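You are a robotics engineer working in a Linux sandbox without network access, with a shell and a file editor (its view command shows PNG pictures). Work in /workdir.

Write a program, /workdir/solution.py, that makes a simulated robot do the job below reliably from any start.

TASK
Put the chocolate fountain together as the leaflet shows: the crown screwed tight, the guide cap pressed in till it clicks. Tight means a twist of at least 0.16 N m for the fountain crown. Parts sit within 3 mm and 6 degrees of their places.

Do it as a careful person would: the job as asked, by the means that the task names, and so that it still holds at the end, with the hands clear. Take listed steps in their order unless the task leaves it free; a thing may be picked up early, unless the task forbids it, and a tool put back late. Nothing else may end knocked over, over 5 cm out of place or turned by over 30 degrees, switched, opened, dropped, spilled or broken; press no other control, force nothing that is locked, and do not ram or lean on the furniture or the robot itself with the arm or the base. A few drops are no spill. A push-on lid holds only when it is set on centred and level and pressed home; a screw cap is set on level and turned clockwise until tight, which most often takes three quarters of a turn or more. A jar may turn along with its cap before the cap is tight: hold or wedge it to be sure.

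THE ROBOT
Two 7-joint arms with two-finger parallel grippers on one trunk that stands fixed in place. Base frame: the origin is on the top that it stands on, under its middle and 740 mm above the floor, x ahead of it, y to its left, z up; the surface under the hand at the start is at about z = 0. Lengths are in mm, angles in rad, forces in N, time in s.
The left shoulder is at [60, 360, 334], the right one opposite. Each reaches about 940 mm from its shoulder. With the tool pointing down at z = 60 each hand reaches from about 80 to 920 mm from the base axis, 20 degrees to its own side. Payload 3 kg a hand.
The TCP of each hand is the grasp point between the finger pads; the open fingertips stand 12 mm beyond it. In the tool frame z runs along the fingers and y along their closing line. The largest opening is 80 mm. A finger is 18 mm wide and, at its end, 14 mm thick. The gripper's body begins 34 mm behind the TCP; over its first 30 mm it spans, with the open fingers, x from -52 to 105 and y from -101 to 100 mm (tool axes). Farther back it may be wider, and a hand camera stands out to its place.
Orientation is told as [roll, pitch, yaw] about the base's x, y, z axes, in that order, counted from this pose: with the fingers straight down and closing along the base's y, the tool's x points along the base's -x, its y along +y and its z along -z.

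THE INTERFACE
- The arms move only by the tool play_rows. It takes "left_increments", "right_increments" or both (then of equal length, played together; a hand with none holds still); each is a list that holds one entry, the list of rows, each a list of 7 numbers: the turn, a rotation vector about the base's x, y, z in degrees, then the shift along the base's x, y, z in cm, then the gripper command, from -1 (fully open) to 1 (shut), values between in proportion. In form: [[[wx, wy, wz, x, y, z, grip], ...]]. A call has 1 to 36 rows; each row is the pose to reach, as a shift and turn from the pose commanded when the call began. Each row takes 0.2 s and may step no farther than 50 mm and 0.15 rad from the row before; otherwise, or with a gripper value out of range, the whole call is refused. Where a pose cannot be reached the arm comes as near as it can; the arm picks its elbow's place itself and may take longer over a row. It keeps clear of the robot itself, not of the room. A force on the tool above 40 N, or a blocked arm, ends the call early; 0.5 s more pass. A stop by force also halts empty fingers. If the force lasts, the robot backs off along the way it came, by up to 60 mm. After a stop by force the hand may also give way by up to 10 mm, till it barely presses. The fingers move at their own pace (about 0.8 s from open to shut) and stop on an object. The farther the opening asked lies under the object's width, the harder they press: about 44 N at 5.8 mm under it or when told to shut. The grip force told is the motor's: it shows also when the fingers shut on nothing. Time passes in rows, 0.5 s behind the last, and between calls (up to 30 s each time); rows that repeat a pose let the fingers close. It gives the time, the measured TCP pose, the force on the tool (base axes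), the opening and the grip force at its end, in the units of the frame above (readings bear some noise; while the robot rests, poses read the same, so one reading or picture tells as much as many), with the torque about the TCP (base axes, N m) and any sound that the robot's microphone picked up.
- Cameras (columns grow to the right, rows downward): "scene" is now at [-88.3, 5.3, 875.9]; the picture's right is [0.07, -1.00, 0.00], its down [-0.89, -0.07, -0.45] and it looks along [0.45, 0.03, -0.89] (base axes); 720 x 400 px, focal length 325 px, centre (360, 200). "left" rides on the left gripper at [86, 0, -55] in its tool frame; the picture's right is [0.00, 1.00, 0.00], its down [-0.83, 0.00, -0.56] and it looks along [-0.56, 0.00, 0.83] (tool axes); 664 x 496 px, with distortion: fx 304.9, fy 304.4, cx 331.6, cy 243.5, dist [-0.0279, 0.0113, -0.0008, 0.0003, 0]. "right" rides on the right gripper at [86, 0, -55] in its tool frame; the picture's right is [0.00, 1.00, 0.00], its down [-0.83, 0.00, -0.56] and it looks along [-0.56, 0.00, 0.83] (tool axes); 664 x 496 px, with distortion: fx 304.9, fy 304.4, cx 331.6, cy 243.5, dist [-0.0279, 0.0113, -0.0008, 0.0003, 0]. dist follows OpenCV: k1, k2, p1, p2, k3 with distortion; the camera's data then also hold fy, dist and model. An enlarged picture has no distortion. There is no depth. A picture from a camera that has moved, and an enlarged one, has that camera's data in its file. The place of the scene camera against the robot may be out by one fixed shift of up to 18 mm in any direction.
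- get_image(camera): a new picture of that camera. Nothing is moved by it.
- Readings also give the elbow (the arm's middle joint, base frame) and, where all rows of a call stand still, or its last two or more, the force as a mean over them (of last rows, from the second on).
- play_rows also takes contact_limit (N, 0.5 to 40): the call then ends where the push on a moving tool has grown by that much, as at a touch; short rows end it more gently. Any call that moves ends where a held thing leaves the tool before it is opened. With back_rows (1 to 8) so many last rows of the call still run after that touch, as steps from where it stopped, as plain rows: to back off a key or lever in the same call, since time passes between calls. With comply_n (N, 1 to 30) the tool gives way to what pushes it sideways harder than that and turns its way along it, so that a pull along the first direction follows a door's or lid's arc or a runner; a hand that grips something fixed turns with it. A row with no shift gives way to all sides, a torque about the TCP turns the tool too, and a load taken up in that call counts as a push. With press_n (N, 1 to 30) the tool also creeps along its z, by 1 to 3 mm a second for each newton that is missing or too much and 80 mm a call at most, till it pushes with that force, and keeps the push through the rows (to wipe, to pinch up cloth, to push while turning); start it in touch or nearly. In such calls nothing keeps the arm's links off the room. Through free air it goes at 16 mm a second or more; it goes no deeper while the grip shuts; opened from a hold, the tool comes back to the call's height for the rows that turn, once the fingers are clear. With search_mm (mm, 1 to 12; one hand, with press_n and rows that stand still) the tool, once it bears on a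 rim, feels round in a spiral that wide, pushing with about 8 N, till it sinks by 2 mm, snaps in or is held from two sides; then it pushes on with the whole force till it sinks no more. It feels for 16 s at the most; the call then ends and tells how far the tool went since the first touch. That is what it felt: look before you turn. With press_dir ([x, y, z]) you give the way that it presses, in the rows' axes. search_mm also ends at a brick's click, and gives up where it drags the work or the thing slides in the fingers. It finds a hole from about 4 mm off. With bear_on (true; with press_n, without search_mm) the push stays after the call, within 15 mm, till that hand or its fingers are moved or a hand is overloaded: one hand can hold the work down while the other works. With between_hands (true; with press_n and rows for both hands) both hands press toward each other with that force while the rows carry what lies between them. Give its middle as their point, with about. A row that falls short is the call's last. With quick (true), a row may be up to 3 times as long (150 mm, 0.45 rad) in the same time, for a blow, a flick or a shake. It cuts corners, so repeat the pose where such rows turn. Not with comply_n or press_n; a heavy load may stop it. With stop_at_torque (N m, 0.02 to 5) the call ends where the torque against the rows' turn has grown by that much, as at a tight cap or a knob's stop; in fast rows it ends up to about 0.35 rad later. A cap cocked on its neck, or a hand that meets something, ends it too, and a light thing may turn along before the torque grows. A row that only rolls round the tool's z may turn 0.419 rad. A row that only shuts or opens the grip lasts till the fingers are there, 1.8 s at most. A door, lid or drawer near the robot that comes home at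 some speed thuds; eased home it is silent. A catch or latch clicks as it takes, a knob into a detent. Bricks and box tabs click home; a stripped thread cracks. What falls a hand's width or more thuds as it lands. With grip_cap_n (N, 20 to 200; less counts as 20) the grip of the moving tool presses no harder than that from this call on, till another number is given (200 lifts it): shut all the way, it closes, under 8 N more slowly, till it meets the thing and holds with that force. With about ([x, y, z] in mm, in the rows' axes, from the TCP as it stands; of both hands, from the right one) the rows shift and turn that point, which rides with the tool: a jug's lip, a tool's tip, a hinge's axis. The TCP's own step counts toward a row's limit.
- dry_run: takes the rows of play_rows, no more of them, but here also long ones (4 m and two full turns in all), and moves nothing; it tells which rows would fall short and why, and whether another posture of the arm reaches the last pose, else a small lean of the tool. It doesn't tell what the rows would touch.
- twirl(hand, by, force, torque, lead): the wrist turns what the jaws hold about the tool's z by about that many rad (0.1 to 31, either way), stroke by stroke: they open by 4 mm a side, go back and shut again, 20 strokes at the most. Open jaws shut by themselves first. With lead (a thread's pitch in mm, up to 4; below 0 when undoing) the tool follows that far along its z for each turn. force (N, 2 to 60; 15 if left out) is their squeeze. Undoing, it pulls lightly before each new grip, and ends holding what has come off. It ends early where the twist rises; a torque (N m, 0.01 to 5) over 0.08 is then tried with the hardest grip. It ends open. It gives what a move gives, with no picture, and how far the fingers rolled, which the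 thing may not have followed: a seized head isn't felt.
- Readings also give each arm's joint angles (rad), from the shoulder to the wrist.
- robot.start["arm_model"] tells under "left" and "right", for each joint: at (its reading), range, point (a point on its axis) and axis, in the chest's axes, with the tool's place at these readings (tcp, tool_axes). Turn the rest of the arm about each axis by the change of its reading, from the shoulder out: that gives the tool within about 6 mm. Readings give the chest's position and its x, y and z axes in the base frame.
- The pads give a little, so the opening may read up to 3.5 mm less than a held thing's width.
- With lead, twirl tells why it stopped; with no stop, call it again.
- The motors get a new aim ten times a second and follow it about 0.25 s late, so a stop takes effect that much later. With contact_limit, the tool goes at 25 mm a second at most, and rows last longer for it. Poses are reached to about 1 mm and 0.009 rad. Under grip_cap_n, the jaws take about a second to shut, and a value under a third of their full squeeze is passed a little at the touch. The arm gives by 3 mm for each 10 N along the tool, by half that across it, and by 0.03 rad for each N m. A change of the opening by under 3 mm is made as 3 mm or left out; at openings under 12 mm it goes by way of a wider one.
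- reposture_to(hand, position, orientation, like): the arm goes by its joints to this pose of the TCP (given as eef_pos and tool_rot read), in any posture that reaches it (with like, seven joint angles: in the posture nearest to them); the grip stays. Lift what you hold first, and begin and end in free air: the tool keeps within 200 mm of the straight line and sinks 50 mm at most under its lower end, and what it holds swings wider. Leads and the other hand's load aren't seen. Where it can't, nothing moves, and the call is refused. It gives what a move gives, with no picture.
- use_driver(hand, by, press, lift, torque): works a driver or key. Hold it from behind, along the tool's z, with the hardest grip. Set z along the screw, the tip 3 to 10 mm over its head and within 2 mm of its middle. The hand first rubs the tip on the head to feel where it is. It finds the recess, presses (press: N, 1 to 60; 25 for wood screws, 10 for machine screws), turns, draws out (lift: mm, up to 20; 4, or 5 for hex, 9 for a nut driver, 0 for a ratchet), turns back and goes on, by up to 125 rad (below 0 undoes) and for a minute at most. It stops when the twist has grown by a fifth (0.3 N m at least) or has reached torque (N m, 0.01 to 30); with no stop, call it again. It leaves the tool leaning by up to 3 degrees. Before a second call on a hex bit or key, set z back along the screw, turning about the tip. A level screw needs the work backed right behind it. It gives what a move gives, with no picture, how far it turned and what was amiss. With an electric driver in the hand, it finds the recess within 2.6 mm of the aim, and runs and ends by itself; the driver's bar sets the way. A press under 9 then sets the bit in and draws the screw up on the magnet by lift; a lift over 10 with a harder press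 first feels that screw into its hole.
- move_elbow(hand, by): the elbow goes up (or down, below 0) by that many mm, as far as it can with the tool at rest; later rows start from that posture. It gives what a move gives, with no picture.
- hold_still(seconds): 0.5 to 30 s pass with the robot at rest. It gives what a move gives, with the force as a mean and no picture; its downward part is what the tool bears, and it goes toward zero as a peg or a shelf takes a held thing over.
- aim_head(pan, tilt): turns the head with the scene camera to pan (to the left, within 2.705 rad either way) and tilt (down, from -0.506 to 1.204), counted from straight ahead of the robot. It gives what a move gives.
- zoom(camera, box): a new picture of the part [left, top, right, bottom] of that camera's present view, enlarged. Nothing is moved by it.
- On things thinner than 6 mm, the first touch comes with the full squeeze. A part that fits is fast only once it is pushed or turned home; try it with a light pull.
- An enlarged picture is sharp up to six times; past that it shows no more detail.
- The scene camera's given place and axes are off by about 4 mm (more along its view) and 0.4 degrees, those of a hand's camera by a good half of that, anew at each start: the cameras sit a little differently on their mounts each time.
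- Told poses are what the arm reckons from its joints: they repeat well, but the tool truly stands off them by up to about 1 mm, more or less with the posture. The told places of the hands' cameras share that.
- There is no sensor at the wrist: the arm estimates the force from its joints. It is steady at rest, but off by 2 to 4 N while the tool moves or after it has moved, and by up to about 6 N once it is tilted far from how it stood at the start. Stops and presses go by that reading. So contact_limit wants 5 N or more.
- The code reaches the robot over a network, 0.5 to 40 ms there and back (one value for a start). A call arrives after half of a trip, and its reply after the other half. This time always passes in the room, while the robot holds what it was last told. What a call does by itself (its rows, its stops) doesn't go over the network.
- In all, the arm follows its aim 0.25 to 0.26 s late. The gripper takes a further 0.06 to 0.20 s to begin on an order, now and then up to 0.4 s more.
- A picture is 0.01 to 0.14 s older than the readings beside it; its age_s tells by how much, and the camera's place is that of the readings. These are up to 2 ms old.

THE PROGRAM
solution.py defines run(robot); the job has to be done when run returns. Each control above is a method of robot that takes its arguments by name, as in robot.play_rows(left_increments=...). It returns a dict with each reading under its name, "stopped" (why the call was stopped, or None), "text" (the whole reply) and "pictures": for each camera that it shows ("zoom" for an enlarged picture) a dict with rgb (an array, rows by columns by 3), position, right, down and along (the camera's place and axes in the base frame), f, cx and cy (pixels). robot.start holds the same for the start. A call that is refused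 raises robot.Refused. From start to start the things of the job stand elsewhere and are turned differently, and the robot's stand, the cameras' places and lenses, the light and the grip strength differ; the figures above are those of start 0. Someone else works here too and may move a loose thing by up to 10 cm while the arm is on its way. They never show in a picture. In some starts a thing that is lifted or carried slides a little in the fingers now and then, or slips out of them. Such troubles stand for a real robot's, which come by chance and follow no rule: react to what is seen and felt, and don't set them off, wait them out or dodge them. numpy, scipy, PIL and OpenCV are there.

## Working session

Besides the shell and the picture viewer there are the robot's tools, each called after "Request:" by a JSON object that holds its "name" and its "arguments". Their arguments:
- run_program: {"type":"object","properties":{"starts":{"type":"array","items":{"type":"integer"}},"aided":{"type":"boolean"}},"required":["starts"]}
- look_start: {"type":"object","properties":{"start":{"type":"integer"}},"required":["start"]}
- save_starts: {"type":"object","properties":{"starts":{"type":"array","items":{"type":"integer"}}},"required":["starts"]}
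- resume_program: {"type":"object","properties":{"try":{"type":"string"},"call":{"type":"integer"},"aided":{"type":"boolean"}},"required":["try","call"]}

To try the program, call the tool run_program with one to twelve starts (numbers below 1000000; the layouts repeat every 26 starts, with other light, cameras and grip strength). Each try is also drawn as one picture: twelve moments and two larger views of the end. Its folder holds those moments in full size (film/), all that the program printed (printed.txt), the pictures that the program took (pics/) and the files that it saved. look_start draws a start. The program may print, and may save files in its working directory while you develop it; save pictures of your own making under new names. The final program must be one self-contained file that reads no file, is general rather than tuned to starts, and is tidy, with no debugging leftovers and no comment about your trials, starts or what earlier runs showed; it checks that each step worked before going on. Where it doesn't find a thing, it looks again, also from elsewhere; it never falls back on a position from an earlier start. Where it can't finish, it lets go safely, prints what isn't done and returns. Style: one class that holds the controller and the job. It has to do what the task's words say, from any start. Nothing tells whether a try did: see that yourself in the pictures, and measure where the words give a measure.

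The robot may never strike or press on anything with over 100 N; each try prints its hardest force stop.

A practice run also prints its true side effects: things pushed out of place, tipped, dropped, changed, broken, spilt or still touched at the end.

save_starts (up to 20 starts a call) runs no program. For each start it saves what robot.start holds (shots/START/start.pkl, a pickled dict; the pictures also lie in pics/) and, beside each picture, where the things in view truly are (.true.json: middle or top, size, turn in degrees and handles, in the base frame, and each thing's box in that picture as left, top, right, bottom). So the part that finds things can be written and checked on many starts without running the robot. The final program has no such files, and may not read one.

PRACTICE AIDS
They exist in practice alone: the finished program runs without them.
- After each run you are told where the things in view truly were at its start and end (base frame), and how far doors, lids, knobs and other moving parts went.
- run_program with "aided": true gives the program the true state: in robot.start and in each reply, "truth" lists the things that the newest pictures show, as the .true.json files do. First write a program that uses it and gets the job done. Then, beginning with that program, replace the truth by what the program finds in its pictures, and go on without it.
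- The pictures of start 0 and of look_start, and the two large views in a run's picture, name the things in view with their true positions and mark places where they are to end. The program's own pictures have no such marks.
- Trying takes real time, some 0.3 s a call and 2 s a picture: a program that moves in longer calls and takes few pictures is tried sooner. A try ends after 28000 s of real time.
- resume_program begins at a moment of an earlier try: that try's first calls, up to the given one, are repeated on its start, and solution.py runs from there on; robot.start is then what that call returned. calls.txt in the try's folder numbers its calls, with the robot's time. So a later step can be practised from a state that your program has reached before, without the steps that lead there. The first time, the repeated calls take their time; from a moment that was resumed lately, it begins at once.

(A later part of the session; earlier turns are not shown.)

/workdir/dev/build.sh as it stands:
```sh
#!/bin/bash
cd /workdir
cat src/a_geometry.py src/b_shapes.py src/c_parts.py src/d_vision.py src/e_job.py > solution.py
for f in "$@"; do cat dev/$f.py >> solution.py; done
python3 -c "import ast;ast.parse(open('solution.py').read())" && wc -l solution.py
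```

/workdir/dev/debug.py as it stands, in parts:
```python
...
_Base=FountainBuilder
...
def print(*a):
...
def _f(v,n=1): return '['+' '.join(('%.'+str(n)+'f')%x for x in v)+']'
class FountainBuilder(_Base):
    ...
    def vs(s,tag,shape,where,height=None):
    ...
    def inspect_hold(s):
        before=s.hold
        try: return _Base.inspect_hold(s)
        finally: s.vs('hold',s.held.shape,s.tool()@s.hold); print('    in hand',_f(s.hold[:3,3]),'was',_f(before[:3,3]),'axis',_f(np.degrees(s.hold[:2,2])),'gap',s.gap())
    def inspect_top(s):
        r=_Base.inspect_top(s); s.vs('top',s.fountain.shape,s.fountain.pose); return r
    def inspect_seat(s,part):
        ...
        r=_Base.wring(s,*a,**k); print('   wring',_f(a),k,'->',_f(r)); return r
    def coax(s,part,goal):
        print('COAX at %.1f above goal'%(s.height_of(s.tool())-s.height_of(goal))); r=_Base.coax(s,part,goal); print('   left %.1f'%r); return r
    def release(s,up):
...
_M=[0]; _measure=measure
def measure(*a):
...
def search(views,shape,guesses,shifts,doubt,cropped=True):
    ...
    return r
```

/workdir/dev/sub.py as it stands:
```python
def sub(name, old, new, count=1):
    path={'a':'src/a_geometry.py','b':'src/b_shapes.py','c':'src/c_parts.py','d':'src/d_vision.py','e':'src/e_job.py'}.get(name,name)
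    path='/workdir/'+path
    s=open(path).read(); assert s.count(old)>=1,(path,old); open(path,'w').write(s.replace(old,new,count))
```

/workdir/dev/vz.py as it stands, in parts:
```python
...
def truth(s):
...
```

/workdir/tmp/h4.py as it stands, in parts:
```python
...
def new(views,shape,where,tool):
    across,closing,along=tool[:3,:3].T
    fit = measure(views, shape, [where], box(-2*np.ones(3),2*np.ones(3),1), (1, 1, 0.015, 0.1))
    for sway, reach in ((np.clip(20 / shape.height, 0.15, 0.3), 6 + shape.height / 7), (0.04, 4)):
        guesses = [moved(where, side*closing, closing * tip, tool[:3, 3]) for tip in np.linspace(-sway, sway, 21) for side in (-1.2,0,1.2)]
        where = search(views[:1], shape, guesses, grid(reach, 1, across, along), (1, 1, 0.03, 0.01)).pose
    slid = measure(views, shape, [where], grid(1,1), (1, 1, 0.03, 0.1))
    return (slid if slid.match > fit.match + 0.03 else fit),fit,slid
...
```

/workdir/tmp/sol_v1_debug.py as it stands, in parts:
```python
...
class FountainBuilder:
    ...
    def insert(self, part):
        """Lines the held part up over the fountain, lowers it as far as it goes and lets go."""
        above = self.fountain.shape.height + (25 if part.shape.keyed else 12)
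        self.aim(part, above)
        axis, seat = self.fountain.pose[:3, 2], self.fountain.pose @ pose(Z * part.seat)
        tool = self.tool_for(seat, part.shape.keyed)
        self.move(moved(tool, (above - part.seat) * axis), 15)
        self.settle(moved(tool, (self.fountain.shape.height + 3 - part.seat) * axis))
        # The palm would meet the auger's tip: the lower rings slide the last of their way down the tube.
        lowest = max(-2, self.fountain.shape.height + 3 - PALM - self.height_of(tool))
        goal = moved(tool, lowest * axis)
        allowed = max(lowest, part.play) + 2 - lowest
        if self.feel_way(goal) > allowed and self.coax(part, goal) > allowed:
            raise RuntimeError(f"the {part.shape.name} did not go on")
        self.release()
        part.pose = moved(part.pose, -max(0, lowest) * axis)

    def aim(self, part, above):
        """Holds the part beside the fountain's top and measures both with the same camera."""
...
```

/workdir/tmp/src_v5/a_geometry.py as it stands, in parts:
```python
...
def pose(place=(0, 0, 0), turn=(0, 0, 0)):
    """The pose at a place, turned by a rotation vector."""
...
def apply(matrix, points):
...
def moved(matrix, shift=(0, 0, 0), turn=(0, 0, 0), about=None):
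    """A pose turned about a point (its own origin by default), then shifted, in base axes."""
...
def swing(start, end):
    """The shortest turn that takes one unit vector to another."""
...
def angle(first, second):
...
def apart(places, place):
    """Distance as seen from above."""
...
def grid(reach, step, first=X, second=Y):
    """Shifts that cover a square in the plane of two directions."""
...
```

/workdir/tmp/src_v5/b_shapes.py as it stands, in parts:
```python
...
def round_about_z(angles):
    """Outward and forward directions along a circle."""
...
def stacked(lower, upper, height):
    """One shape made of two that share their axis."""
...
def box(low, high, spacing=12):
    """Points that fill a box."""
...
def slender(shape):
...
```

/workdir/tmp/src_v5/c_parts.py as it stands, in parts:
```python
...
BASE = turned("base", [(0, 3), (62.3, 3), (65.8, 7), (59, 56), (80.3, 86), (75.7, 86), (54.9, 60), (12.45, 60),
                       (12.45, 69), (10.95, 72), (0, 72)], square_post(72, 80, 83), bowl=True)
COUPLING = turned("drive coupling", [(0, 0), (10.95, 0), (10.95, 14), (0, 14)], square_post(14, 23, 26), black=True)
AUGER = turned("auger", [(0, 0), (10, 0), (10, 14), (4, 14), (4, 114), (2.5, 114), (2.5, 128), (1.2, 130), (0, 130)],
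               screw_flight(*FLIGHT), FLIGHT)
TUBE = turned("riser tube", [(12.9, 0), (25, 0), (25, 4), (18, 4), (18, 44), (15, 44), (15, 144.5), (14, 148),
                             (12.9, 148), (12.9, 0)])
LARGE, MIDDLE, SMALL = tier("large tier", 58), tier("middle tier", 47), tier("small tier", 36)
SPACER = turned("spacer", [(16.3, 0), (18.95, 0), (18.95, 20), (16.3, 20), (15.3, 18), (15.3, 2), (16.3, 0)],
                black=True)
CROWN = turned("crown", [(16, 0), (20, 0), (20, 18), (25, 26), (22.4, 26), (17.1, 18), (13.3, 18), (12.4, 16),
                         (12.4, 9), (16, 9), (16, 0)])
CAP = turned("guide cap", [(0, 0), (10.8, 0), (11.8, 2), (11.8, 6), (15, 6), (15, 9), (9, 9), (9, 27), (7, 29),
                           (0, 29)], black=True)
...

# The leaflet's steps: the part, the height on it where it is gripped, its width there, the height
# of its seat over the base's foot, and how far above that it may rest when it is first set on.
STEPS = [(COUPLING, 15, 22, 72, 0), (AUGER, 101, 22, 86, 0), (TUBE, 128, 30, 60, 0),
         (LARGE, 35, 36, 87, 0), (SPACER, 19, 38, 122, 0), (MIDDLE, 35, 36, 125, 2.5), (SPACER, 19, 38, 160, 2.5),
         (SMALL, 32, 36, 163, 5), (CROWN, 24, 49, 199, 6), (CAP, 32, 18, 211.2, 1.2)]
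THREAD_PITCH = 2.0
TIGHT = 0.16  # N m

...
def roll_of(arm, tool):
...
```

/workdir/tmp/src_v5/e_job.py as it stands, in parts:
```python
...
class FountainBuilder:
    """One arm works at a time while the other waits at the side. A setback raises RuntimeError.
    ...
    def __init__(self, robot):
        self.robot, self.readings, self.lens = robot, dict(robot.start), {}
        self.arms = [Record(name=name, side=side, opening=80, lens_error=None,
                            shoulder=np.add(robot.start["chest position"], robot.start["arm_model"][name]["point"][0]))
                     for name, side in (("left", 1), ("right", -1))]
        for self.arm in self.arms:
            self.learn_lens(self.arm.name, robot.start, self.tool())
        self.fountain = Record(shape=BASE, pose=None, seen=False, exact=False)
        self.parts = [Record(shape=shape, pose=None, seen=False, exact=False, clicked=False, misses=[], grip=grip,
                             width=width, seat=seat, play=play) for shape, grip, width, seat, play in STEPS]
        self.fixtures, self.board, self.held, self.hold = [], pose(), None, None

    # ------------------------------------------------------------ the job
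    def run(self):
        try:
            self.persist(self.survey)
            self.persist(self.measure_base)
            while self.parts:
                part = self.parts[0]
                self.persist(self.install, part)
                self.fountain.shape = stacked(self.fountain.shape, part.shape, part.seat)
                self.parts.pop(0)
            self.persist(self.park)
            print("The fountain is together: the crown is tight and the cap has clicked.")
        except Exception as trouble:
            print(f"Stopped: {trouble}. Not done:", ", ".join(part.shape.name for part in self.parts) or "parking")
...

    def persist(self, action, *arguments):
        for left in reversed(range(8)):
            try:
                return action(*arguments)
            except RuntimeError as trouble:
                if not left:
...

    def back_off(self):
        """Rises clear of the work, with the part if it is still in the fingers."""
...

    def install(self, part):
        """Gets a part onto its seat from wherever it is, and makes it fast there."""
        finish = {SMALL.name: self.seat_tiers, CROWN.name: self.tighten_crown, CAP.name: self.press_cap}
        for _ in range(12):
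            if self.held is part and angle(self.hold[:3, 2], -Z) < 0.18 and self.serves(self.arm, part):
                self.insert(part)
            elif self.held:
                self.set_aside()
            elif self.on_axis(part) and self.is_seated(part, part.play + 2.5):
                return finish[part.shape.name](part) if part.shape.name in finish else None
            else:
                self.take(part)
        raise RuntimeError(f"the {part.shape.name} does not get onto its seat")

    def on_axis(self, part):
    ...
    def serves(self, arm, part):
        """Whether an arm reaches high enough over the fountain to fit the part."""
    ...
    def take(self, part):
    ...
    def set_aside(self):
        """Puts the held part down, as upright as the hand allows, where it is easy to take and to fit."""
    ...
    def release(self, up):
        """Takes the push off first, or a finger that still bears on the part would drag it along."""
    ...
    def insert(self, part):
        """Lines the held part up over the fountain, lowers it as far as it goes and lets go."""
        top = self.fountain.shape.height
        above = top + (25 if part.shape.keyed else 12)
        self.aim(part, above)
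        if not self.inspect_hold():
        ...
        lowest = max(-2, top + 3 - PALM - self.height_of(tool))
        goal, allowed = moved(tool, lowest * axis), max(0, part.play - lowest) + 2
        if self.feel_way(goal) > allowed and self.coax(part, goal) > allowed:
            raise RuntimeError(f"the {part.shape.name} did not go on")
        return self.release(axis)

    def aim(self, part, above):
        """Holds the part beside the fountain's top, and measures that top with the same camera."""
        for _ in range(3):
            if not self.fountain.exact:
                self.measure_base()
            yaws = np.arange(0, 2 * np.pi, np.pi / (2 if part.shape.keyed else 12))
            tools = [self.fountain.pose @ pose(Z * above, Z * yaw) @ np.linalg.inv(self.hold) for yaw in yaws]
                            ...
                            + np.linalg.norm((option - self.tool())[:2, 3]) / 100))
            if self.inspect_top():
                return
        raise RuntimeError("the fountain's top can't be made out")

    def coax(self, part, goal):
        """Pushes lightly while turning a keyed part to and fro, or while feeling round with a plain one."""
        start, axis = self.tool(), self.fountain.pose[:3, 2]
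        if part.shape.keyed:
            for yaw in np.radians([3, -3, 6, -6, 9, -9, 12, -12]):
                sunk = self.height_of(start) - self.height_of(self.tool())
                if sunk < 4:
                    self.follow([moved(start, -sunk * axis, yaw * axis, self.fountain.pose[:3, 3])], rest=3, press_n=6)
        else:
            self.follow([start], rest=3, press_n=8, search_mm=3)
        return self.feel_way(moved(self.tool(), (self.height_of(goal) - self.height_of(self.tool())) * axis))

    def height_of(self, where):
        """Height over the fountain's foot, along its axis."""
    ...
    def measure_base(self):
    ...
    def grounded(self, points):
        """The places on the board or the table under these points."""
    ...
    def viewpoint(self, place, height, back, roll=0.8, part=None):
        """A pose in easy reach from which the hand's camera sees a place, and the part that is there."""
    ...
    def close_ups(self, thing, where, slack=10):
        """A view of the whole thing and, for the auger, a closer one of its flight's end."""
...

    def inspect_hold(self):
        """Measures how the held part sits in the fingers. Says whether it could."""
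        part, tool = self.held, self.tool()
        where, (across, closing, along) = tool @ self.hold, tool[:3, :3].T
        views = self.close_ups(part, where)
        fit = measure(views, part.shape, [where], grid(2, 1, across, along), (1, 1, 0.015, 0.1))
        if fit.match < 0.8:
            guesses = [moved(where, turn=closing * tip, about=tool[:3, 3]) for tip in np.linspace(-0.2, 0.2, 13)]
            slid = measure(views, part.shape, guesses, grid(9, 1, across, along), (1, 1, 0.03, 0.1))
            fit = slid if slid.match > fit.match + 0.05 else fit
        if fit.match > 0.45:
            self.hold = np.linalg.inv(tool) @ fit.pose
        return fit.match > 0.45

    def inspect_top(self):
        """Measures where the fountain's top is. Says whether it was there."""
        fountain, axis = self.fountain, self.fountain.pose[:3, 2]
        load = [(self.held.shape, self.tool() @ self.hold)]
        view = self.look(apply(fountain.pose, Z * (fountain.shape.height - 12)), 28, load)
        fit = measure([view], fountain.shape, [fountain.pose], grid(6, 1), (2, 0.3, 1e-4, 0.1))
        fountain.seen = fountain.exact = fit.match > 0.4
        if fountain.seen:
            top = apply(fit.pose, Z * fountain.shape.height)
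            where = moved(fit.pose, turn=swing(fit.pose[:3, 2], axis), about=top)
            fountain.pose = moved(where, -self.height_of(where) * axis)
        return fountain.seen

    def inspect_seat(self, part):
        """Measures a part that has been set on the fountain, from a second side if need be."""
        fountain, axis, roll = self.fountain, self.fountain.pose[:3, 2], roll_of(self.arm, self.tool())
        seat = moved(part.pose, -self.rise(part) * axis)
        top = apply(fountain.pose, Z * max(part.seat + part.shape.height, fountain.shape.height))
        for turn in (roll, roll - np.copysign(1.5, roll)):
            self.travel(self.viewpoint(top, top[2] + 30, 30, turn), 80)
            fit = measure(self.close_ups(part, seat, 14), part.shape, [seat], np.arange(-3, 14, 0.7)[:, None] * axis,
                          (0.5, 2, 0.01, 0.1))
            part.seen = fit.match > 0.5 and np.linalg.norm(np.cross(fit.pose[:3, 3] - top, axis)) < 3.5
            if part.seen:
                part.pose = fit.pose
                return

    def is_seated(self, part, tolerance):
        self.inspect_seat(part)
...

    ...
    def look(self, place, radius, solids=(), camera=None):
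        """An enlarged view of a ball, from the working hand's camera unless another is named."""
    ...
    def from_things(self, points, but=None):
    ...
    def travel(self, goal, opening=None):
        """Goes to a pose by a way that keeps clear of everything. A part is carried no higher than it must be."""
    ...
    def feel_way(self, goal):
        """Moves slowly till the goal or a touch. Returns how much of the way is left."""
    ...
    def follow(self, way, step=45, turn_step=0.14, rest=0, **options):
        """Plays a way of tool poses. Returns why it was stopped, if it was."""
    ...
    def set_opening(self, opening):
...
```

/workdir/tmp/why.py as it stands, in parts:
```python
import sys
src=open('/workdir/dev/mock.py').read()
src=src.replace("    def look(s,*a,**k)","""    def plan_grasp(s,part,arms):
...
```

```bash
cd /workdir && export OMP_NUM_THREADS=1 && python3 - <<'E'
exec(open('dev/sub.py').read())
sub('c','''# The leaflet's steps: the part, the height on it where it is gripped, its width there, the height
# of its seat over the base's foot, and how far above that it may rest when it is first set on.
STEPS = [(COUPLING, 15, 22, 72, 0), (AUGER, 101, 22, 86, 0), (TUBE, 128, 30, 60, 0),
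         (LARGE, 35, 36, 87, 0), (SPACER, 19, 38, 122, 0), (MIDDLE, 35, 36, 125, 2.5), (SPACER, 19, 38, 160, 2.5),
         (SMALL, 32, 36, 163, 5), (CROWN, 24, 49, 199, 6), (CAP, 32, 18, 211.2, 1.2)]
THREAD_PITCH = 2.0
''','''# The leaflet's steps: the part, the height on it where it is gripped, its width there, the height of its seat over
# the base's foot, how far above its seat it may rest when it is first set on, and from how far above it is guided.
STEPS = [(COUPLING, 15, 22, 72, 0, 5.5), (AUGER, 101, 22, 86, 0, 6), (TUBE, 128, 30, 60, 0, 110),
         (LARGE, 35, 36, 87, 0, 90), (SPACER, 19, 38, 122, 0, 75), (MIDDLE, 35, 36, 125, 2.5, 55),
         (SPACER, 19, 38, 160, 2.5, 40), (SMALL, 32, 36, 163, 5, 20), (CROWN, 24, 49, 199, 6, 8),
         (CAP, 32, 18, 211.2, 1.2, 3.5)]
''')
sub('e','''        self.parts = [Record(shape=shape, pose=None, seen=False, exact=False, clicked=False, misses=[], grip=grip,
                             width=width, seat=seat, play=play) for shape, grip, width, seat, play in STEPS]
        self.fixtures, self.board, self.held, self.hold = [], pose(), None, None
''','''        self.parts = [Record(shape=shape, grip=grip, width=width, seat=seat, play=play, guided=guided, pose=None,
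                             seen=False, exact=False, clicked=False, misses=[])
                      for shape, grip, width, seat, play, guided in STEPS]
        self.fitted, self.fixtures, self.board, self.held, self.hold = [], [], pose(), None, None
''')
sub('e','''            self.persist(self.survey)
            self.persist(self.measure_base)
            while self.parts:
                part = self.parts[0]
                self.persist(self.install, part)
                self.fountain.shape = stacked(self.fountain.shape, part.shape, part.seat)
                self.parts.pop(0)
            self.persist(self.park)
''','''            for action, tries in ((self.survey, 4), (self.measure_base, 6), (self.assemble, 18), (self.park, 4)):
                self.persist(action, tries)
''')
sub('e','''    def persist(self, action, *arguments):
        for left in reversed(range(8)):
            try:
                return action(*arguments)
''','''    def persist(self, action, tries):
        for left in reversed(range(tries)):
            try:
                return action()
''')
sub('e','''    def install(self, part):
''','''    def assemble(self):
        while self.parts:
            self.install(self.parts[0])
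            self.fitted.append(part := self.parts.pop(0))
            self.fountain.shape = stacked(self.fountain.shape, part.shape, part.seat)

    def install(self, part):
''')
sub('e','''        for _ in range(12):
            if self.held is part and angle(self.hold[:3, 2], -Z) < 0.18 and self.serves(self.arm, part):
                self.insert(part)
            elif self.held:
                self.set_aside()
''','''        for _ in range(12):
            too_soon = [other for other in self.parts[1:] if other.seen and self.on_axis(other)]
            if self.held is part and angle(self.hold[:3, 2], -Z) < 0.18 and self.serves(self.arm, part):
                self.insert(part)
            elif self.held:
                self.set_aside()
            elif too_soon:
                self.take(too_soon[-1])
''')
sub('e','''        above = top + (25 if part.shape.keyed else 12)
''','''        above = top + (25 if part.shape.keyed or slender(part.shape) else 12)
''')
sub('e','''        goal, allowed = moved(tool, lowest * axis), max(0, part.play - lowest) + 2
        if self.feel_way(goal) > allowed and self.coax(part, goal) > allowed:
            raise RuntimeError(f"the {part.shape.name} did not go on")
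        return self.release(axis)
''','''        goal = moved(tool, lowest * axis)
        rise = lowest + self.feel_way(goal)
        if part.shape.keyed and part.guided < rise < 14:
            rise = lowest + self.coax(goal)
        if rise > part.guided:
            raise RuntimeError(f"the {part.shape.name} did not go on")
        return self.release(axis)
''')
sub('e','''        for _ in range(3):
            if not self.fountain.exact:
                self.measure_base()
''','''        for attempt in range(3):
            if not self.fountain.exact:
                self.measure_base()
''')
sub('e','''            if self.inspect_top():
''','''            if self.inspect_top(located=attempt > 0):
''')
sub('e','''    def coax(self, part, goal):
        """Pushes lightly while turning a keyed part to and fro, or while feeling round with a plain one."""
        start, axis = self.tool(), self.fountain.pose[:3, 2]
        if part.shape.keyed:
            for yaw in np.radians([3, -3, 6, -6, 9, -9, 12, -12]):
                sunk = self.height_of(start) - self.height_of(self.tool())
                if sunk < 4:
                    self.follow([moved(start, -sunk * axis, yaw * axis, self.fountain.pose[:3, 3])], rest=3, press_n=6)
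        else:
            self.follow([start], rest=3, press_n=8, search_mm=3)
''','''    def coax(self, goal):
        """Pushes lightly on a keyed part while turning it to and fro. Returns how much of the way is left."""
        start, axis = self.tool(), self.fountain.pose[:3, 2]
        for yaw in np.radians([3, -3, 6, -6, 9, -9]):
            sunk = self.height_of(start) - self.height_of(self.tool())
            if sunk < 4:
                self.follow([moved(start, -sunk * axis, yaw * axis, self.fountain.pose[:3, 3])], rest=3, press_n=6)
''')
s=open('src/e_job.py').read()
a=s.index('    def inspect_hold(self):'); b=s.index('    def is_seated(')
s=s[:a]+'''    def inspect_hold(self):
        """Measures how the held part sits in the fingers, where it may have slid and swung. Says whether it could."""
        shape, tool = self.held.shape, self.tool()
        where, (across, closing, along) = tool @ self.hold, tool[:3, :3].T
        views = self.close_ups(self.held, where)
        fit = measure(views, shape, [where], box((-2, -2, -2), (2, 2, 2), 1), (1, 1, 0.015, 0.1))
        if fit.match < 0.85:
            for sway, reach in ((0.2, 6 + shape.height / 7), (0.04, 4)):
                guesses = [moved(where, side * closing, tip * closing, tool[:3, 3])
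                           for tip, side in product(np.linspace(-sway, sway, 21), (-1.2, 0, 1.2))]
                where = search(views[:1], shape, guesses, grid(reach, 1, across, along), (1, 1, 0.03, 0.01)).pose
            slid = measure(views, shape, [where], grid(1, 1), (1, 1, 0.03, 0.1))
            fit = slid if slid.match > fit.match + 0.03 else fit
        if fit.match > 0.55:
            self.hold = np.linalg.inv(tool) @ fit.pose
        return fit.match > 0.55

    def inspect_top(self, located):
        """Measures where the fountain's top is. Says whether it was there."""
        fountain, axis = self.fountain, self.fountain.pose[:3, 2]
        load = [(self.held.shape, self.tool() @ self.hold)]
        view = self.look(apply(fountain.pose, Z * (fountain.shape.height - 12)), 28, load)
        fit = measure([view], fountain.shape, [fountain.pose], grid(6, 1), (2, 0.3, 1e-4, 0.1))
        if (located or fit.match > 0.4) and 0 < len(self.fitted) <= 3:
            self.check_drive(view, fit.pose)
        fountain.seen = fountain.exact = fit.match > 0.4
        if fountain.seen:
            top = apply(fit.pose, Z * fountain.shape.height)
            where = moved(fit.pose, turn=swing(fit.pose[:3, 2], axis), about=top)
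            fountain.pose = moved(where, -self.height_of(where) * axis)
        return fountain.seen

    def check_drive(self, view, foot):
        """The coupling or the auger may be knocked off before the tiers are on. Then the steps are gone over again."""
        part = self.fitted[:2][-1]
        view.solids += [(later.shape, foot @ pose(Z * later.seat)) for later in self.fitted[2:]]
        if measure([view], part.shape, [foot @ pose(Z * part.seat)], grid(2, 0.5), (1, 0.3, 1e-3, 0.1)).match < 0.62:
            for other in self.fitted:
                other.seen = other.seat < part.seat and other.shape is TUBE
            self.parts, self.fitted, self.fountain.shape = self.fitted + self.parts, [], BASE
            self.fountain.exact = False
            raise RuntimeError(f"the {part.shape.name} is off its seat")

    def inspect_seat(self, part):
        """Measures a part that has been set on the fountain, from a second side if need be."""
        fountain, axis, roll = self.fountain, self.fountain.pose[:3, 2], roll_of(self.arm, self.tool())
        seat, best = moved(part.pose, -self.rise(part) * axis), 0.55
        top = apply(fountain.pose, Z * max(part.seat + part.shape.height, fountain.shape.height))
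        part.seen = False
        for turn in (roll, roll - np.copysign(1.5, roll)):
            if best < 0.7:
                self.travel(self.viewpoint(top, top[2] + 30, 30, turn), 80)
                rises = np.arange(-3, 14, 0.7)[:, None] * axis
                fit = measure(self.close_ups(part, seat, 14), part.shape, [seat], rises, (0.5, 2, 0.01, 0.1))
                if fit.match > best and np.linalg.norm(np.cross(fit.pose[:3, 3] - top, axis)) < 3.5:
                    part.pose, part.seen, best = fit.pose, True, fit.match

'''+s[b:]
s=s.replace('''            for other in self.fitted:
                other.seen = other.seat < part.seat and other.shape is TUBE
            self.parts, self.fitted, self.fountain.shape = self.fitted + self.parts, [], BASE
            self.fountain.exact = False
''','''            self.parts, self.fitted = self.fitted + self.parts, []
            self.fountain.shape, self.fountain.exact, part.seen = BASE, False, False
''')
open('src/e_job.py','w').write(s)
sub('dev/debug.py','''    def inspect_top(s):
        r=_Base.inspect_top(s); s.vs('top',s.fountain.shape,s.fountain.pose); return r''','''    def inspect_top(s,located):
        n=len(_M)
        try: return _Base.inspect_top(s,located)
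        finally: print('   matches',_f(_M[n:],2)); _M.append(_M[n] if len(_M)>n else 0); s.vs('top',s.fountain.shape,s.fountain.pose)''')
sub('dev/debug.py','''    def coax(s,part,goal):''','''    def coax(s,goal):''')
sub('dev/debug.py','''r=_Base.coax(s,part,goal)''','''r=_Base.coax(s,goal)''')
sub('dev/debug.py','''        before=s.hold
        try: return _Base.inspect_hold(s)
        finally: s.vs''','''        before=s.hold; n=len(_M)
        try: return _Base.inspect_hold(s)
        finally: print('   matches',_f(_M[n:],2)); _M.append(max(_M[n:]+[0])); s.vs''')
sub('dev/mock.py','def inspect_top(s):','def inspect_top(s,located):')
E
grep -n "THREAD_PITCH" src/*.py dev/*.py | head; sed -i 's/np.clip(20 \/ shape.height, 0.15, 0.3)/0.2/' tmp/h4.py; (python3 tmp/h4.py 0 > tmp/h3_0.txt 2>&1 &) ; python3 tmp/h4.py 1 > tmp/h3_1.txt 2>&1; sleep 20; cat tmp/h3_0.txt tmp/h3_1.txt | cut -c1-120
```

```text
dev/x1.py:6:    lead,axis=THREAD_PITCH*STROKE/(2*np.pi),Z
start123 195 small tier s 4.0 tip 0.04 ref 0.79 near 0.84 slid 0.80 [ 0.4 -0.7  0.3] tilt 0.3 yaw 0.0
start123 303 guide cap s 4.7 tip -0.04 ref 0.90 near 0.88 slid 0.91 [ 0.2 -0.   0.2] tilt 1.2 yaw -0.0
152 [[0.04 0.03 0.11 0.   0.91]
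 [0.16 0.12 0.28 0.24 0.96]
 [0.76 0.76 1.2  1.02 0.98]] 0.7776204362908855 2.1342145879017678
start118 58 drive coupling s 1.3 tip 0.05 ref 0.85 near 0.84 slid 0.85 [-0.   0.  -0.3] tilt 1.4 yaw 0.3
start119 29 drive coupling s 0.0 tip 0.00 ref 0.71 near 0.71 slid 0.71 [-0.  0. -0.] tilt 0.1 yaw 0.0
start119 29 drive coupling s 2.0 tip 0.04 ref 0.71 near 0.71 slid 0.71 [-0.  0. -0.] tilt 0.3 yaw -0.0
start119 72 riser tube s 0.0 tip 0.00 ref 0.83 near 0.79 slid 0.93 [-0.1 -0.2  1. ] tilt 0.5 yaw 0.0
start119 72 riser tube s 17.2 tip 0.07 ref 0.83 near 0.56 slid 0.93 [-0.1 -0.2  1. ] tilt 0.5 yaw -0.0
start119 72 riser tube s 14.1 tip 0.14 ref 0.83 near 0.36 slid 0.93 [-0.1 -0.2  1. ] tilt 0.5 yaw 0.0
start119 72 riser tube s 17.1 tip -0.04 ref 0.83 near 0.57 slid 0.93 [-0.1 -0.2  1. ] tilt 0.5 yaw 0.0
start122 315 guide cap s 2.6 tip -0.05 ref 0.88 near 0.86 slid 0.88 [ 0.2 -0.   0.1] tilt 1.3 yaw -0.0
start124 112 riser tube s 8.5 tip 0.04 ref 0.86 near 0.71 slid 0.86 [-0.4 -0.1  1. ] tilt 0.2 yaw 0.0
start124 112 riser tube s 22.1 tip 0.03 ref 0.86 near 0.60 slid 0.86 [-0.4 -0.1  1. ] tilt 0.2 yaw 0.0
158 [[0.05 0.03 0.12 0.   0.91]
 [0.22 0.65 0.7  0.28 0.97]
 [0.43 1.01 1.37 1.2  0.99]] 0.7103724094198383 2.106221342388588
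```

```bash
cd /workdir && export OMP_NUM_THREADS=1 && python3 - <<'E'
exec(open('dev/vz.py').read())
for s in range(26):
    T=truth(s); print(s,[[round(x) for x in t['centre'][:2]] for t in T if 'base' in t['name']][0],end='; ')
E
cat > dev/x7.py <<'E'

# scratch: faults put in on purpose, to try the drive check and unnoticed slides
class Faults(FountainBuilder):
    def mode(s):
        if not hasattr(s,'_mode'):
            s._mode=min(MODES,key=lambda m:apart(s.fountain.pose[:3,3],(*MODES[m],0))); print('!! mode',s._mode)
        return s._mode
    def steal(s,count,lay):
        keep=(list(s.parts),list(s.fitted),s.fountain.shape)
        for k in range(count):
            part=s.fitted.pop(); s.parts.insert(0,part); s.fountain.shape=BASE
            for p in s.fitted: s.fountain.shape=stacked(s.fountain.shape,p.shape,p.seat)
            old=part.pose; s.take(part)
            if lay:
                s.travel(moved(s.tool(),s.board[:3,0]*(140 if k else -150)*1+Z*(-70))); s.held=None; s.set_opening(60); s.back_off()
            else: s.set_aside()
            part.was=old
        for p in keep[1]: p.pose=getattr(p,'was',p.pose)
        s.parts,s.fitted,s.fountain.shape=keep; print('!! stolen',count)
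    def install(s,part):
        m=s.mode()
        if part.shape is TUBE and not hasattr(s,'done') and m in 'ABC':
            s.done=True; s.steal(2 if m=='C' else 1,m!='B')
        if part.shape is SPACER and m in 'ABC': raise KeyError('enough')
        FountainBuilder.install(s,part)
    def check_drive(s,view,foot):
        if s.mode()=='B' and len(s.fitted)==2 and not hasattr(s,'blind'): s.blind=True; return
        FountainBuilder.check_drive(s,view,foot)
    def take(s,part):
        slide=s.mode() in 'DA' and not hasattr(part,'slid') and part.shape is not CAP and (s.mode()=='D' or part.shape is not COUPLING)
        part.slid=0
        if not slide: return FountainBuilder.take(s,part)
        d=0.125*part.shape.height; part.grip+=d
        try: FountainBuilder.take(s,part)
        finally: part.grip-=d
        if s.held is part: s.hold=s.hold@pose(Z*d); part.slid=d; print('!! slid',part.shape.name,d)
    def inspect_hold(s):
        r=FountainBuilder.inspect_hold(s); part=s.held
        if s.mode()=='D' and getattr(part,'slid',0): s.hold=s.hold@pose(Z*part.slid); part.slid=0
        return r
def run(robot): Faults(robot).run()
E
```

```text
0 [441, -29]; 1 [442, -70]; 2 [448, -23]; 3 [475, -59]; 4 [495, -30]; 5 [501, -14]; 6 [504, -29]; 7 [499, -25]; 8 [474, -49]; 9 [437, -47]; 10 [463, -37]; 11 [431, -103]; 12 [507, -9]; 13 [466, -115]; 14 [400, -18]; 15 [640, -267]; 16 [493, 38]; 17 [490, -17]; 18 [457, -81]; 19 [629, 122]; 20 [495, -30]; 21 [435, -7]; 22 [440, -112]; 23 [441, -97]; 24 [467, -82]; 25 [495, -84]; 
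```

```bash
cd /workdir && export OMP_NUM_THREADS=1 && python3 - <<'E'
exec(open('dev/sub.py').read())
sub('dev/x7.py','class Faults',"MODES={'A':(442,-70),'B':(501,-14),'C':(466,-115),'D':(493,38)}\nclass Faults")
sub('dev/x7.py',"""                s.travel(moved(s.tool(),s.board[:3,0]*(140 if k else -150)*1+Z*(-70))); s.held=None; s.set_opening(60); s.back_off()
""","""                if k: goal=moved(s.tool(),s.board[:3,0]*40-Z*25)
                else:
                    ring=s.fountain.pose[:3,3]+150*round_about_z(np.arange(24)*np.pi/12)[0]; ring=ring[s.grounded(ring)[:,2]>0]
                    spot=ring[np.argmax(np.minimum(s.from_things(ring),s.from_things(ring+150*Z)/2))]
                    goal=moved(s.tool(),(*(spot-s.tool()[:3,3])[:2],-90),s.tool()[:3,1]*0.25)
                s.travel(goal); s.held=None; s.set_opening(60); s.back_off()
""")
E
python3 dev/mock.py 0 6 14 15 19 2>&1 | cut -c1-250; dev/build.sh debug x7
```

```text
0 t332 cpu4 dry2 R R R R R R R R R R | room 13 middle tier right [392, -38, 275] | strain 1.3 crown right [441, -29, 263] 
6 t399 cpu10 dry23 R5 >[ 624 -189]t0.1 R R1!13 R L R5!4 >[ 473 -374] R R R L L L | room 4 spacer right [381, -32, 30] | strain 1.3 crown left [504, -29, 263] 
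14 t388 cpu8 dry25 R5 >[ 375 -216]t0.1 R L L1 L L L L5 >[576 261] L L L L | room 13 middle tier left [363, 15, 275] | strain 2.3 drive coupling right [362, -237, 159] 
15 t405 cpu5 dry2 R R R L >[425 281] R R R R R R L >[505 225] R | room 11 riser tube right [672, -266, 354] | strain 1.3 riser tube right [389, -368, 159] 
19 t378 cpu5 dry0 R R R >[ 585 -154] L L R R R R L1 L | room 13 middle tier right [594, 157, 275] | strain 2.1 spacer right [363, -356, 71] 
1532 solution.py
```

Request:
{"name": "run_program", "arguments": {"starts": [131,135,143,146], "aided": true}}

```text
start 131: the program ran to its end; ended at 552 s after 279 calls; force stops 0; side effects: none; picture: runs/036_start131/film.png
truly, at the start (base frame, mm): fountain base middle [442.0, -70.0, 55.0], turned -169.0 degrees; drive coupling middle [617.0, -57.0, 25.0], turned -62.0 degrees; white auger middle [431.0, -259.0, 77.0], turned 89.0 degrees; riser tube middle [386.0, -368.0, 86.0], turned 125.0 degrees; large tier middle [432.0, 296.0, 30.0], turned -74.0 degrees; black spacer middle [554.0, -379.0, 22.0], turned 39.0 degrees; middle tier middle [435.0, 106.0, 30.0], turned 89.0 degrees; black spacer middle [629.0, -321.0, 22.0], turned 163.0 degrees; small tier middle [623.0, 90.0, 30.0], turned -174.0 degrees; fountain crown middle [561.0, 192.0, 25.0], turned -67.0 degrees; guide cap middle [555.0, 283.0, 27.0], turned 89.0 degrees; fountain board middle [506.0, -60.0, 12.0], turned 89.0 degrees; fountain leaflet middle [195.0, -70.0, 133.0], turned 89.0 degrees
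truly, at the end (base frame, mm): fountain base middle [442.0, -70.0, 55.0], turned -169.0 degrees; drive coupling middle [442.0, -70.0, 97.0], turned -79.0 degrees; white auger middle [441.0, -70.0, 163.0], turned 11.0 degrees; riser tube middle [442.0, -70.0, 146.0], turned 142.0 degrees; large tier middle [442.0, -69.0, 116.0], turned -118.0 degrees; black spacer middle [554.0, -379.0, 22.0], turned 39.0 degrees; middle tier middle [435.0, 106.0, 30.0], turned 89.0 degrees; black spacer middle [629.0, -321.0, 22.0], turned 163.0 degrees; small tier middle [623.0, 90.0, 30.0], turned -174.0 degrees; fountain crown middle [561.0, 192.0, 25.0], turned -67.0 degrees; guide cap middle [555.0, 283.0, 27.0], turned 89.0 degrees
!! mode A
!! slid auger 16.25
!! stolen 1
!! slid riser tube 18.5
Trying again: the auger is off its seat.
!! set aside #83 riser tube lean 0.01
!! #85 stopped in row 15 (right hand): the held thing left the tool; the commanded pose is now the measured one
Trying again: the riser tube slipped out.
!! examine True at [499 114 22] -> #101 t204 auger [521.7 46.7 22.7] tilt 89.8 yaw -159.4 m[0.87]  ERR [0.5 -0.2 -0.1] tilt 90.0 yaw 0.6
!! examine True at [500 108 23] -> #108 t225 auger [521.7 46.6 22.8] tilt 89.9 yaw -159.7 m[0.90]  ERR [0.6 -0.3 -0.0] tilt 90.0 yaw 0.3
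!! set aside #112 auger lean 1.55
!! examine True at [537 -237 23] -> #129 t268 auger [531.2 -301.5 23.0] tilt 89.6 yaw 176.1 m[0.79]  ERR [0.5 0.2 0.4] tilt 90.0 yaw 0.1
!! set aside #133 auger lean 1.75
!! examine True at [538 -236 21] -> #150 t310 auger [554.5 -299.5 22.0] tilt 89.5 yaw -163.9 m[0.87]  ERR [-0.0 0.4 -0.5] tilt 90.0 yaw 1.1
!! set aside #155 auger lean 1.50
!! examine True at [537 -238 23] -> #176 t362 auger [472.5 -232.6 23.0] tilt 90.3 yaw 84.5 m[0.88]  ERR [0.3 -0.3 -0.3] tilt 90.0 yaw -1.5
!! set aside #184 auger lean 1.25
!! slid large tier 4.375
Stopped: 'enough'. Not done: spacer, middle tier, spacer, small tier, crown, guide cap
END #279 t552 real 2701

start 135: the program ran to its end; ended at 528 s after 296 calls; force stops 0; side effects: none; picture: runs/036_start135/film.png
truly, at the start (base frame, mm): fountain base middle [501.0, -14.0, 55.0], turned 91.0 degrees; drive coupling middle [627.0, -123.0, 25.0], turned 108.0 degrees; white auger middle [446.0, -216.0, 77.0], turned 91.0 degrees; riser tube middle [434.0, -388.0, 86.0], turned 159.0 degrees; large tier middle [424.0, 342.0, 30.0], turned 88.0 degrees; black spacer middle [417.0, -261.0, 22.0], turned -178.0 degrees; middle tier middle [654.0, 110.0, 30.0], turned -79.0 degrees; black spacer middle [377.0, -90.0, 22.0], turned 46.0 degrees; small tier middle [664.0, 247.0, 27.0], turned -125.0 degrees; fountain crown middle [561.0, 265.0, 25.0], turned 91.0 degrees; guide cap middle [464.0, 182.0, 27.0], turned -171.0 degrees; fountain board middle [511.0, -14.0, 12.0], turned 91.0 degrees; fountain leaflet middle [217.0, -1.0, 133.0], turned 84.0 degrees
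truly, at the end (base frame, mm): fountain base middle [501.0, -14.0, 55.0], turned 91.0 degrees; white auger middle [500.0, -14.0, 163.0], turned 91.0 degrees; riser tube middle [500.0, -14.0, 146.0], turned -153.0 degrees; large tier middle [500.0, -14.0, 116.0], turned 28.0 degrees; black spacer middle [417.0, -261.0, 22.0], turned -178.0 degrees; middle tier middle [654.0, 110.0, 30.0], turned -79.0 degrees; black spacer middle [377.0, -90.0, 22.0], turned 46.0 degrees; small tier middle [664.0, 247.0, 27.0], turned -125.0 degrees; fountain crown middle [561.0, 265.0, 25.0], turned 91.0 degrees; guide cap middle [464.0, 182.0, 27.0], turned -171.0 degrees
!! mode B
!! #27 stopped in row 6 (right hand): the held thing left the tool; the commanded pose is now the measured one
Trying again: the drive coupling slipped out.
!! examine True at [610 -80 22] -> #35 t96 coupling [602.1 -76.4 22.9] tilt 89.9 yaw -87.8 m[0.92]  ERR [-5.6 2.4 -0.1] tilt 90.0 yaw 29.2
!! examine True at [608 -79 23] -> #47 t116 coupling [602.2 -76.1 22.7] tilt 90.0 yaw -113.3 m[0.92]  ERR [-5.5 2.7 -0.3] tilt 90.0 yaw 3.7
!! set aside #57 drive coupling lean 0.76
!! set aside #118 auger lean 0.00
!! stolen 1
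Trying again: the auger is off its seat.
!! set aside #162 large tier lean 0.00
!! set aside #200 riser tube lean 0.00
Stopped: 'enough'. Not done: spacer, middle tier, spacer, small tier, crown, guide cap
END #296 t528 real 2549

start 143: the program ran to its end; ended at 922 s after 287 calls; force stops 0; side effects: none; picture: runs/036_start143/film.png
truly, at the start (base frame, mm): fountain base middle [466.0, -115.0, 55.0], turned -180.0 degrees; drive coupling middle [602.0, -60.0, 25.0], turned -16.0 degrees; white auger middle [451.0, -254.0, 77.0], turned 91.0 degrees; riser tube middle [557.0, -339.0, 86.0], turned -107.0 degrees; large tier middle [422.0, 299.0, 30.0], turned -152.0 degrees; black spacer middle [605.0, -420.0, 22.0], turned -16.0 degrees; middle tier middle [431.0, 107.0, 30.0], turned 126.0 degrees; black spacer middle [667.0, -88.0, 22.0], turned -158.0 degrees; small tier middle [584.0, 101.0, 30.0], turned 70.0 degrees; fountain crown middle [572.0, 212.0, 25.0], turned 91.0 degrees; guide cap middle [547.0, 307.0, 27.0], turned -65.0 degrees; fountain board middle [520.0, -53.0, 12.0], turned 91.0 degrees; fountain leaflet middle [242.0, -103.0, 133.0], turned 88.0 degrees
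truly, at the end (base frame, mm): fountain base middle [466.0, -115.0, 55.0], turned -180.0 degrees; drive coupling middle [466.0, -115.0, 97.0], turned -90.0 degrees; white auger middle [381.0, -194.0, 23.0], turned 12.0 degrees; riser tube middle [557.0, -339.0, 86.0], turned -107.0 degrees; large tier middle [422.0, 299.0, 30.0], turned -152.0 degrees; black spacer middle [605.0, -420.0, 22.0], turned -16.0 degrees; middle tier middle [431.0, 107.0, 30.0], turned 126.0 degrees; black spacer middle [667.0, -88.0, 22.0], turned -158.0 degrees; small tier middle [584.0, 101.0, 30.0], turned 70.0 degrees; fountain crown middle [572.0, 212.0, 25.0], turned 91.0 degrees; guide cap middle [547.0, 307.0, 27.0], turned -65.0 degrees
 -194 22] -> #146 t397 auger [394.3 -257.7 23.1] tilt 90.0 yaw -167.9 m[0.91]  ERR [-0.3 -0.1 0.1] tilt 90.0 yaw 0.1
Trying again: no hand can get at the auger.
!! examine True at [381 -194 22] -> #157 t434 auger [394.5 -257.9 22.9] tilt 89.9 yaw -167.6 m[0.92]  ERR [-0.2 -0.3 -0.0] tilt 90.0 yaw 0.4
Trying again: no hand can get at the auger.
!! examine True at [381 -194 22] -> #168 t472 auger [394.4 -257.9 22.6] tilt 90.1 yaw -168.1 m[0.90]  ERR [-0.2 -0.3 -0.5] tilt 90.0 yaw -0.1
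Trying again: no hand can get at the auger.
!! examine True at [381 -194 23] -> #179 t507 auger [394.4 -257.9 22.8] tilt 90.1 yaw -168.1 m[0.90]  ERR [-0.2 -0.3 -0.3] tilt 90.0 yaw -0.1
Trying again: no hand can get at the auger.
!! examine True at [381 -194 22] -> #190 t538 auger [394.4 -257.8 22.6] tilt 90.0 yaw -167.9 m[0.92]  ERR [-0.2 -0.3 -0.4] tilt 90.0 yaw 0.1
Trying again: no hand can get at the auger.
!! examine True at [381 -194 22] -> #203 t588 auger [394.3 -257.6 23.1] tilt 89.9 yaw -167.7 m[0.91]  ERR [-0.3 -0.0 0.2] tilt 90.0 yaw 0.3
Trying again: no hand can get at the auger.
!! examine True at [382 -195 21] -> #215 t636 auger [395.2 -258.5 23.2] tilt 90.1 yaw -168.7 m[0.88]  ERR [1.0 -0.8 0.1] tilt 90.0 yaw -0.7
Trying again: no hand can get at the auger.
!! examine True at [382 -195 22] -> #226 t676 auger [395.3 -258.3 23.4] tilt 90.2 yaw -168.7 m[0.87]  ERR [1.2 -0.7 0.2] tilt 90.0 yaw -0.7
Trying again: no hand can get at the auger.
!! examine True at [380 -194 23] -> #238 t722 auger [394.5 -257.8 22.9] tilt 90.1 yaw -168.2 m[0.88]  ERR [-0.2 -0.3 -0.2] tilt 90.0 yaw -0.2
Trying again: no hand can get at the auger.
!! examine True at [382 -195 21] -> #250 t769 auger [395.2 -258.8 22.9] tilt 90.3 yaw -169.0 m[0.91]  ERR [1.1 -1.1 -0.4] tilt 90.0 yaw -1.0
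Trying again: no hand can get at the auger.
!! examine True at [382 -195 22] -> #261 t815 auger [395.3 -258.6 23.0] tilt 90.2 yaw -168.7 m[0.88]  ERR [1.2 -0.9 -0.2] tilt 90.0 yaw -0.7
Trying again: no hand can get at the auger.
!! examine True at [381 -194 22] -> #273 t865 auger [394.5 -257.8 22.7] tilt 90.1 yaw -168.1 m[0.90]  ERR [-0.2 -0.2 -0.4] tilt 90.0 yaw -0.1
Trying again: no hand can get at the auger.
!! examine True at [381 -194 22] -> #284 t898 auger [394.5 -257.7 22.6] tilt 89.9 yaw -167.7 m[0.93]  ERR [-0.2 -0.1 -0.3] tilt 90.0 yaw 0.3
Stopped: no hand can get at the auger. Not done: auger, riser tube, large tier, spacer, middle tier, spacer, small tier, crown, guide cap
END #287 t922 real 4064

start 146: the program ran to its end; ended at 737 s after 412 calls; force stops 0; side effects: none; picture: runs/036_start146/film.png
truly, at the start (base frame, mm): fountain base middle [493.0, 38.0, 55.0], turned 89.0 degrees; drive coupling middle [633.0, -38.0, 25.0], turned -174.0 degrees; white auger middle [428.0, -160.0, 77.0], turned 89.0 degrees; riser tube middle [502.0, -245.0, 86.0], turned 136.0 degrees; large tier middle [415.0, 377.0, 30.0], turned -40.0 degrees; black spacer middle [606.0, -139.0, 22.0], turned -104.0 degrees; middle tier middle [652.0, 353.0, 30.0], turned 176.0 degrees; black spacer middle [608.0, -289.0, 22.0], turned -85.0 degrees; small tier middle [631.0, 211.0, 30.0], turned 44.0 degrees; fountain crown middle [540.0, 295.0, 25.0], turned -175.0 degrees; guide cap middle [539.0, 379.0, 27.0], turned -144.0 degrees; fountain board middle [503.0, 38.0, 12.0], turned 89.0 degrees
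truly, at the end (base frame, mm): fountain base middle [493.0, 38.0, 55.0], turned 89.0 degrees; large tier middle [493.0, 39.0, 116.0], turned -169.0 degrees; middle tier middle [492.0, 39.0, 154.0], turned 28.0 degrees; black spacer middle [493.0, 38.0, 182.0], turned 117.0 degrees; small tier middle [493.0, 38.0, 192.0], turned 176.0 degrees; fountain crown middle [493.0, 39.0, 224.0], turned 140.0 degrees; guide cap middle [493.0, 39.0, 237.0], turned 171.0 degrees
!! mode D
!! slid drive coupling 1.75
!! slid auger 16.25
Trying again: the right hand did not get there (out of reach).
!! set aside #56 auger lean 0.01
Trying again: the spot for the auger is not free.
!! set aside #66 auger lean 0.01
Trying again: the spot for the auger is not free.
!! set aside #76 auger lean 0.01
Trying again: the spot for the auger is not free.
!! set aside #86 auger lean 0.01
Trying again: the spot for the auger is not free.
!! set aside #96 auger lean 0.01
Trying again: the spot for the auger is not free.
!! set aside #106 auger lean 0.01
Trying again: the spot for the auger is not free.
!! set aside #116 auger lean 0.01
!! slid riser tube 18.5
!! slid large tier 4.375
!! #183 stopped in row 6 (left hand): the held thing left the tool; the commanded pose is now the measured one
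Trying again: the large tier slipped out.
!! slid spacer 2.5
!! slid middle tier 4.375
!! slid spacer 2.5
!! slid small tier 4.375
!! slid crown 3.25
Trying again: the crown did not go on.
The fountain is together: the crown is tight and the cap has clicked.
END #412 t737 real 4746
```

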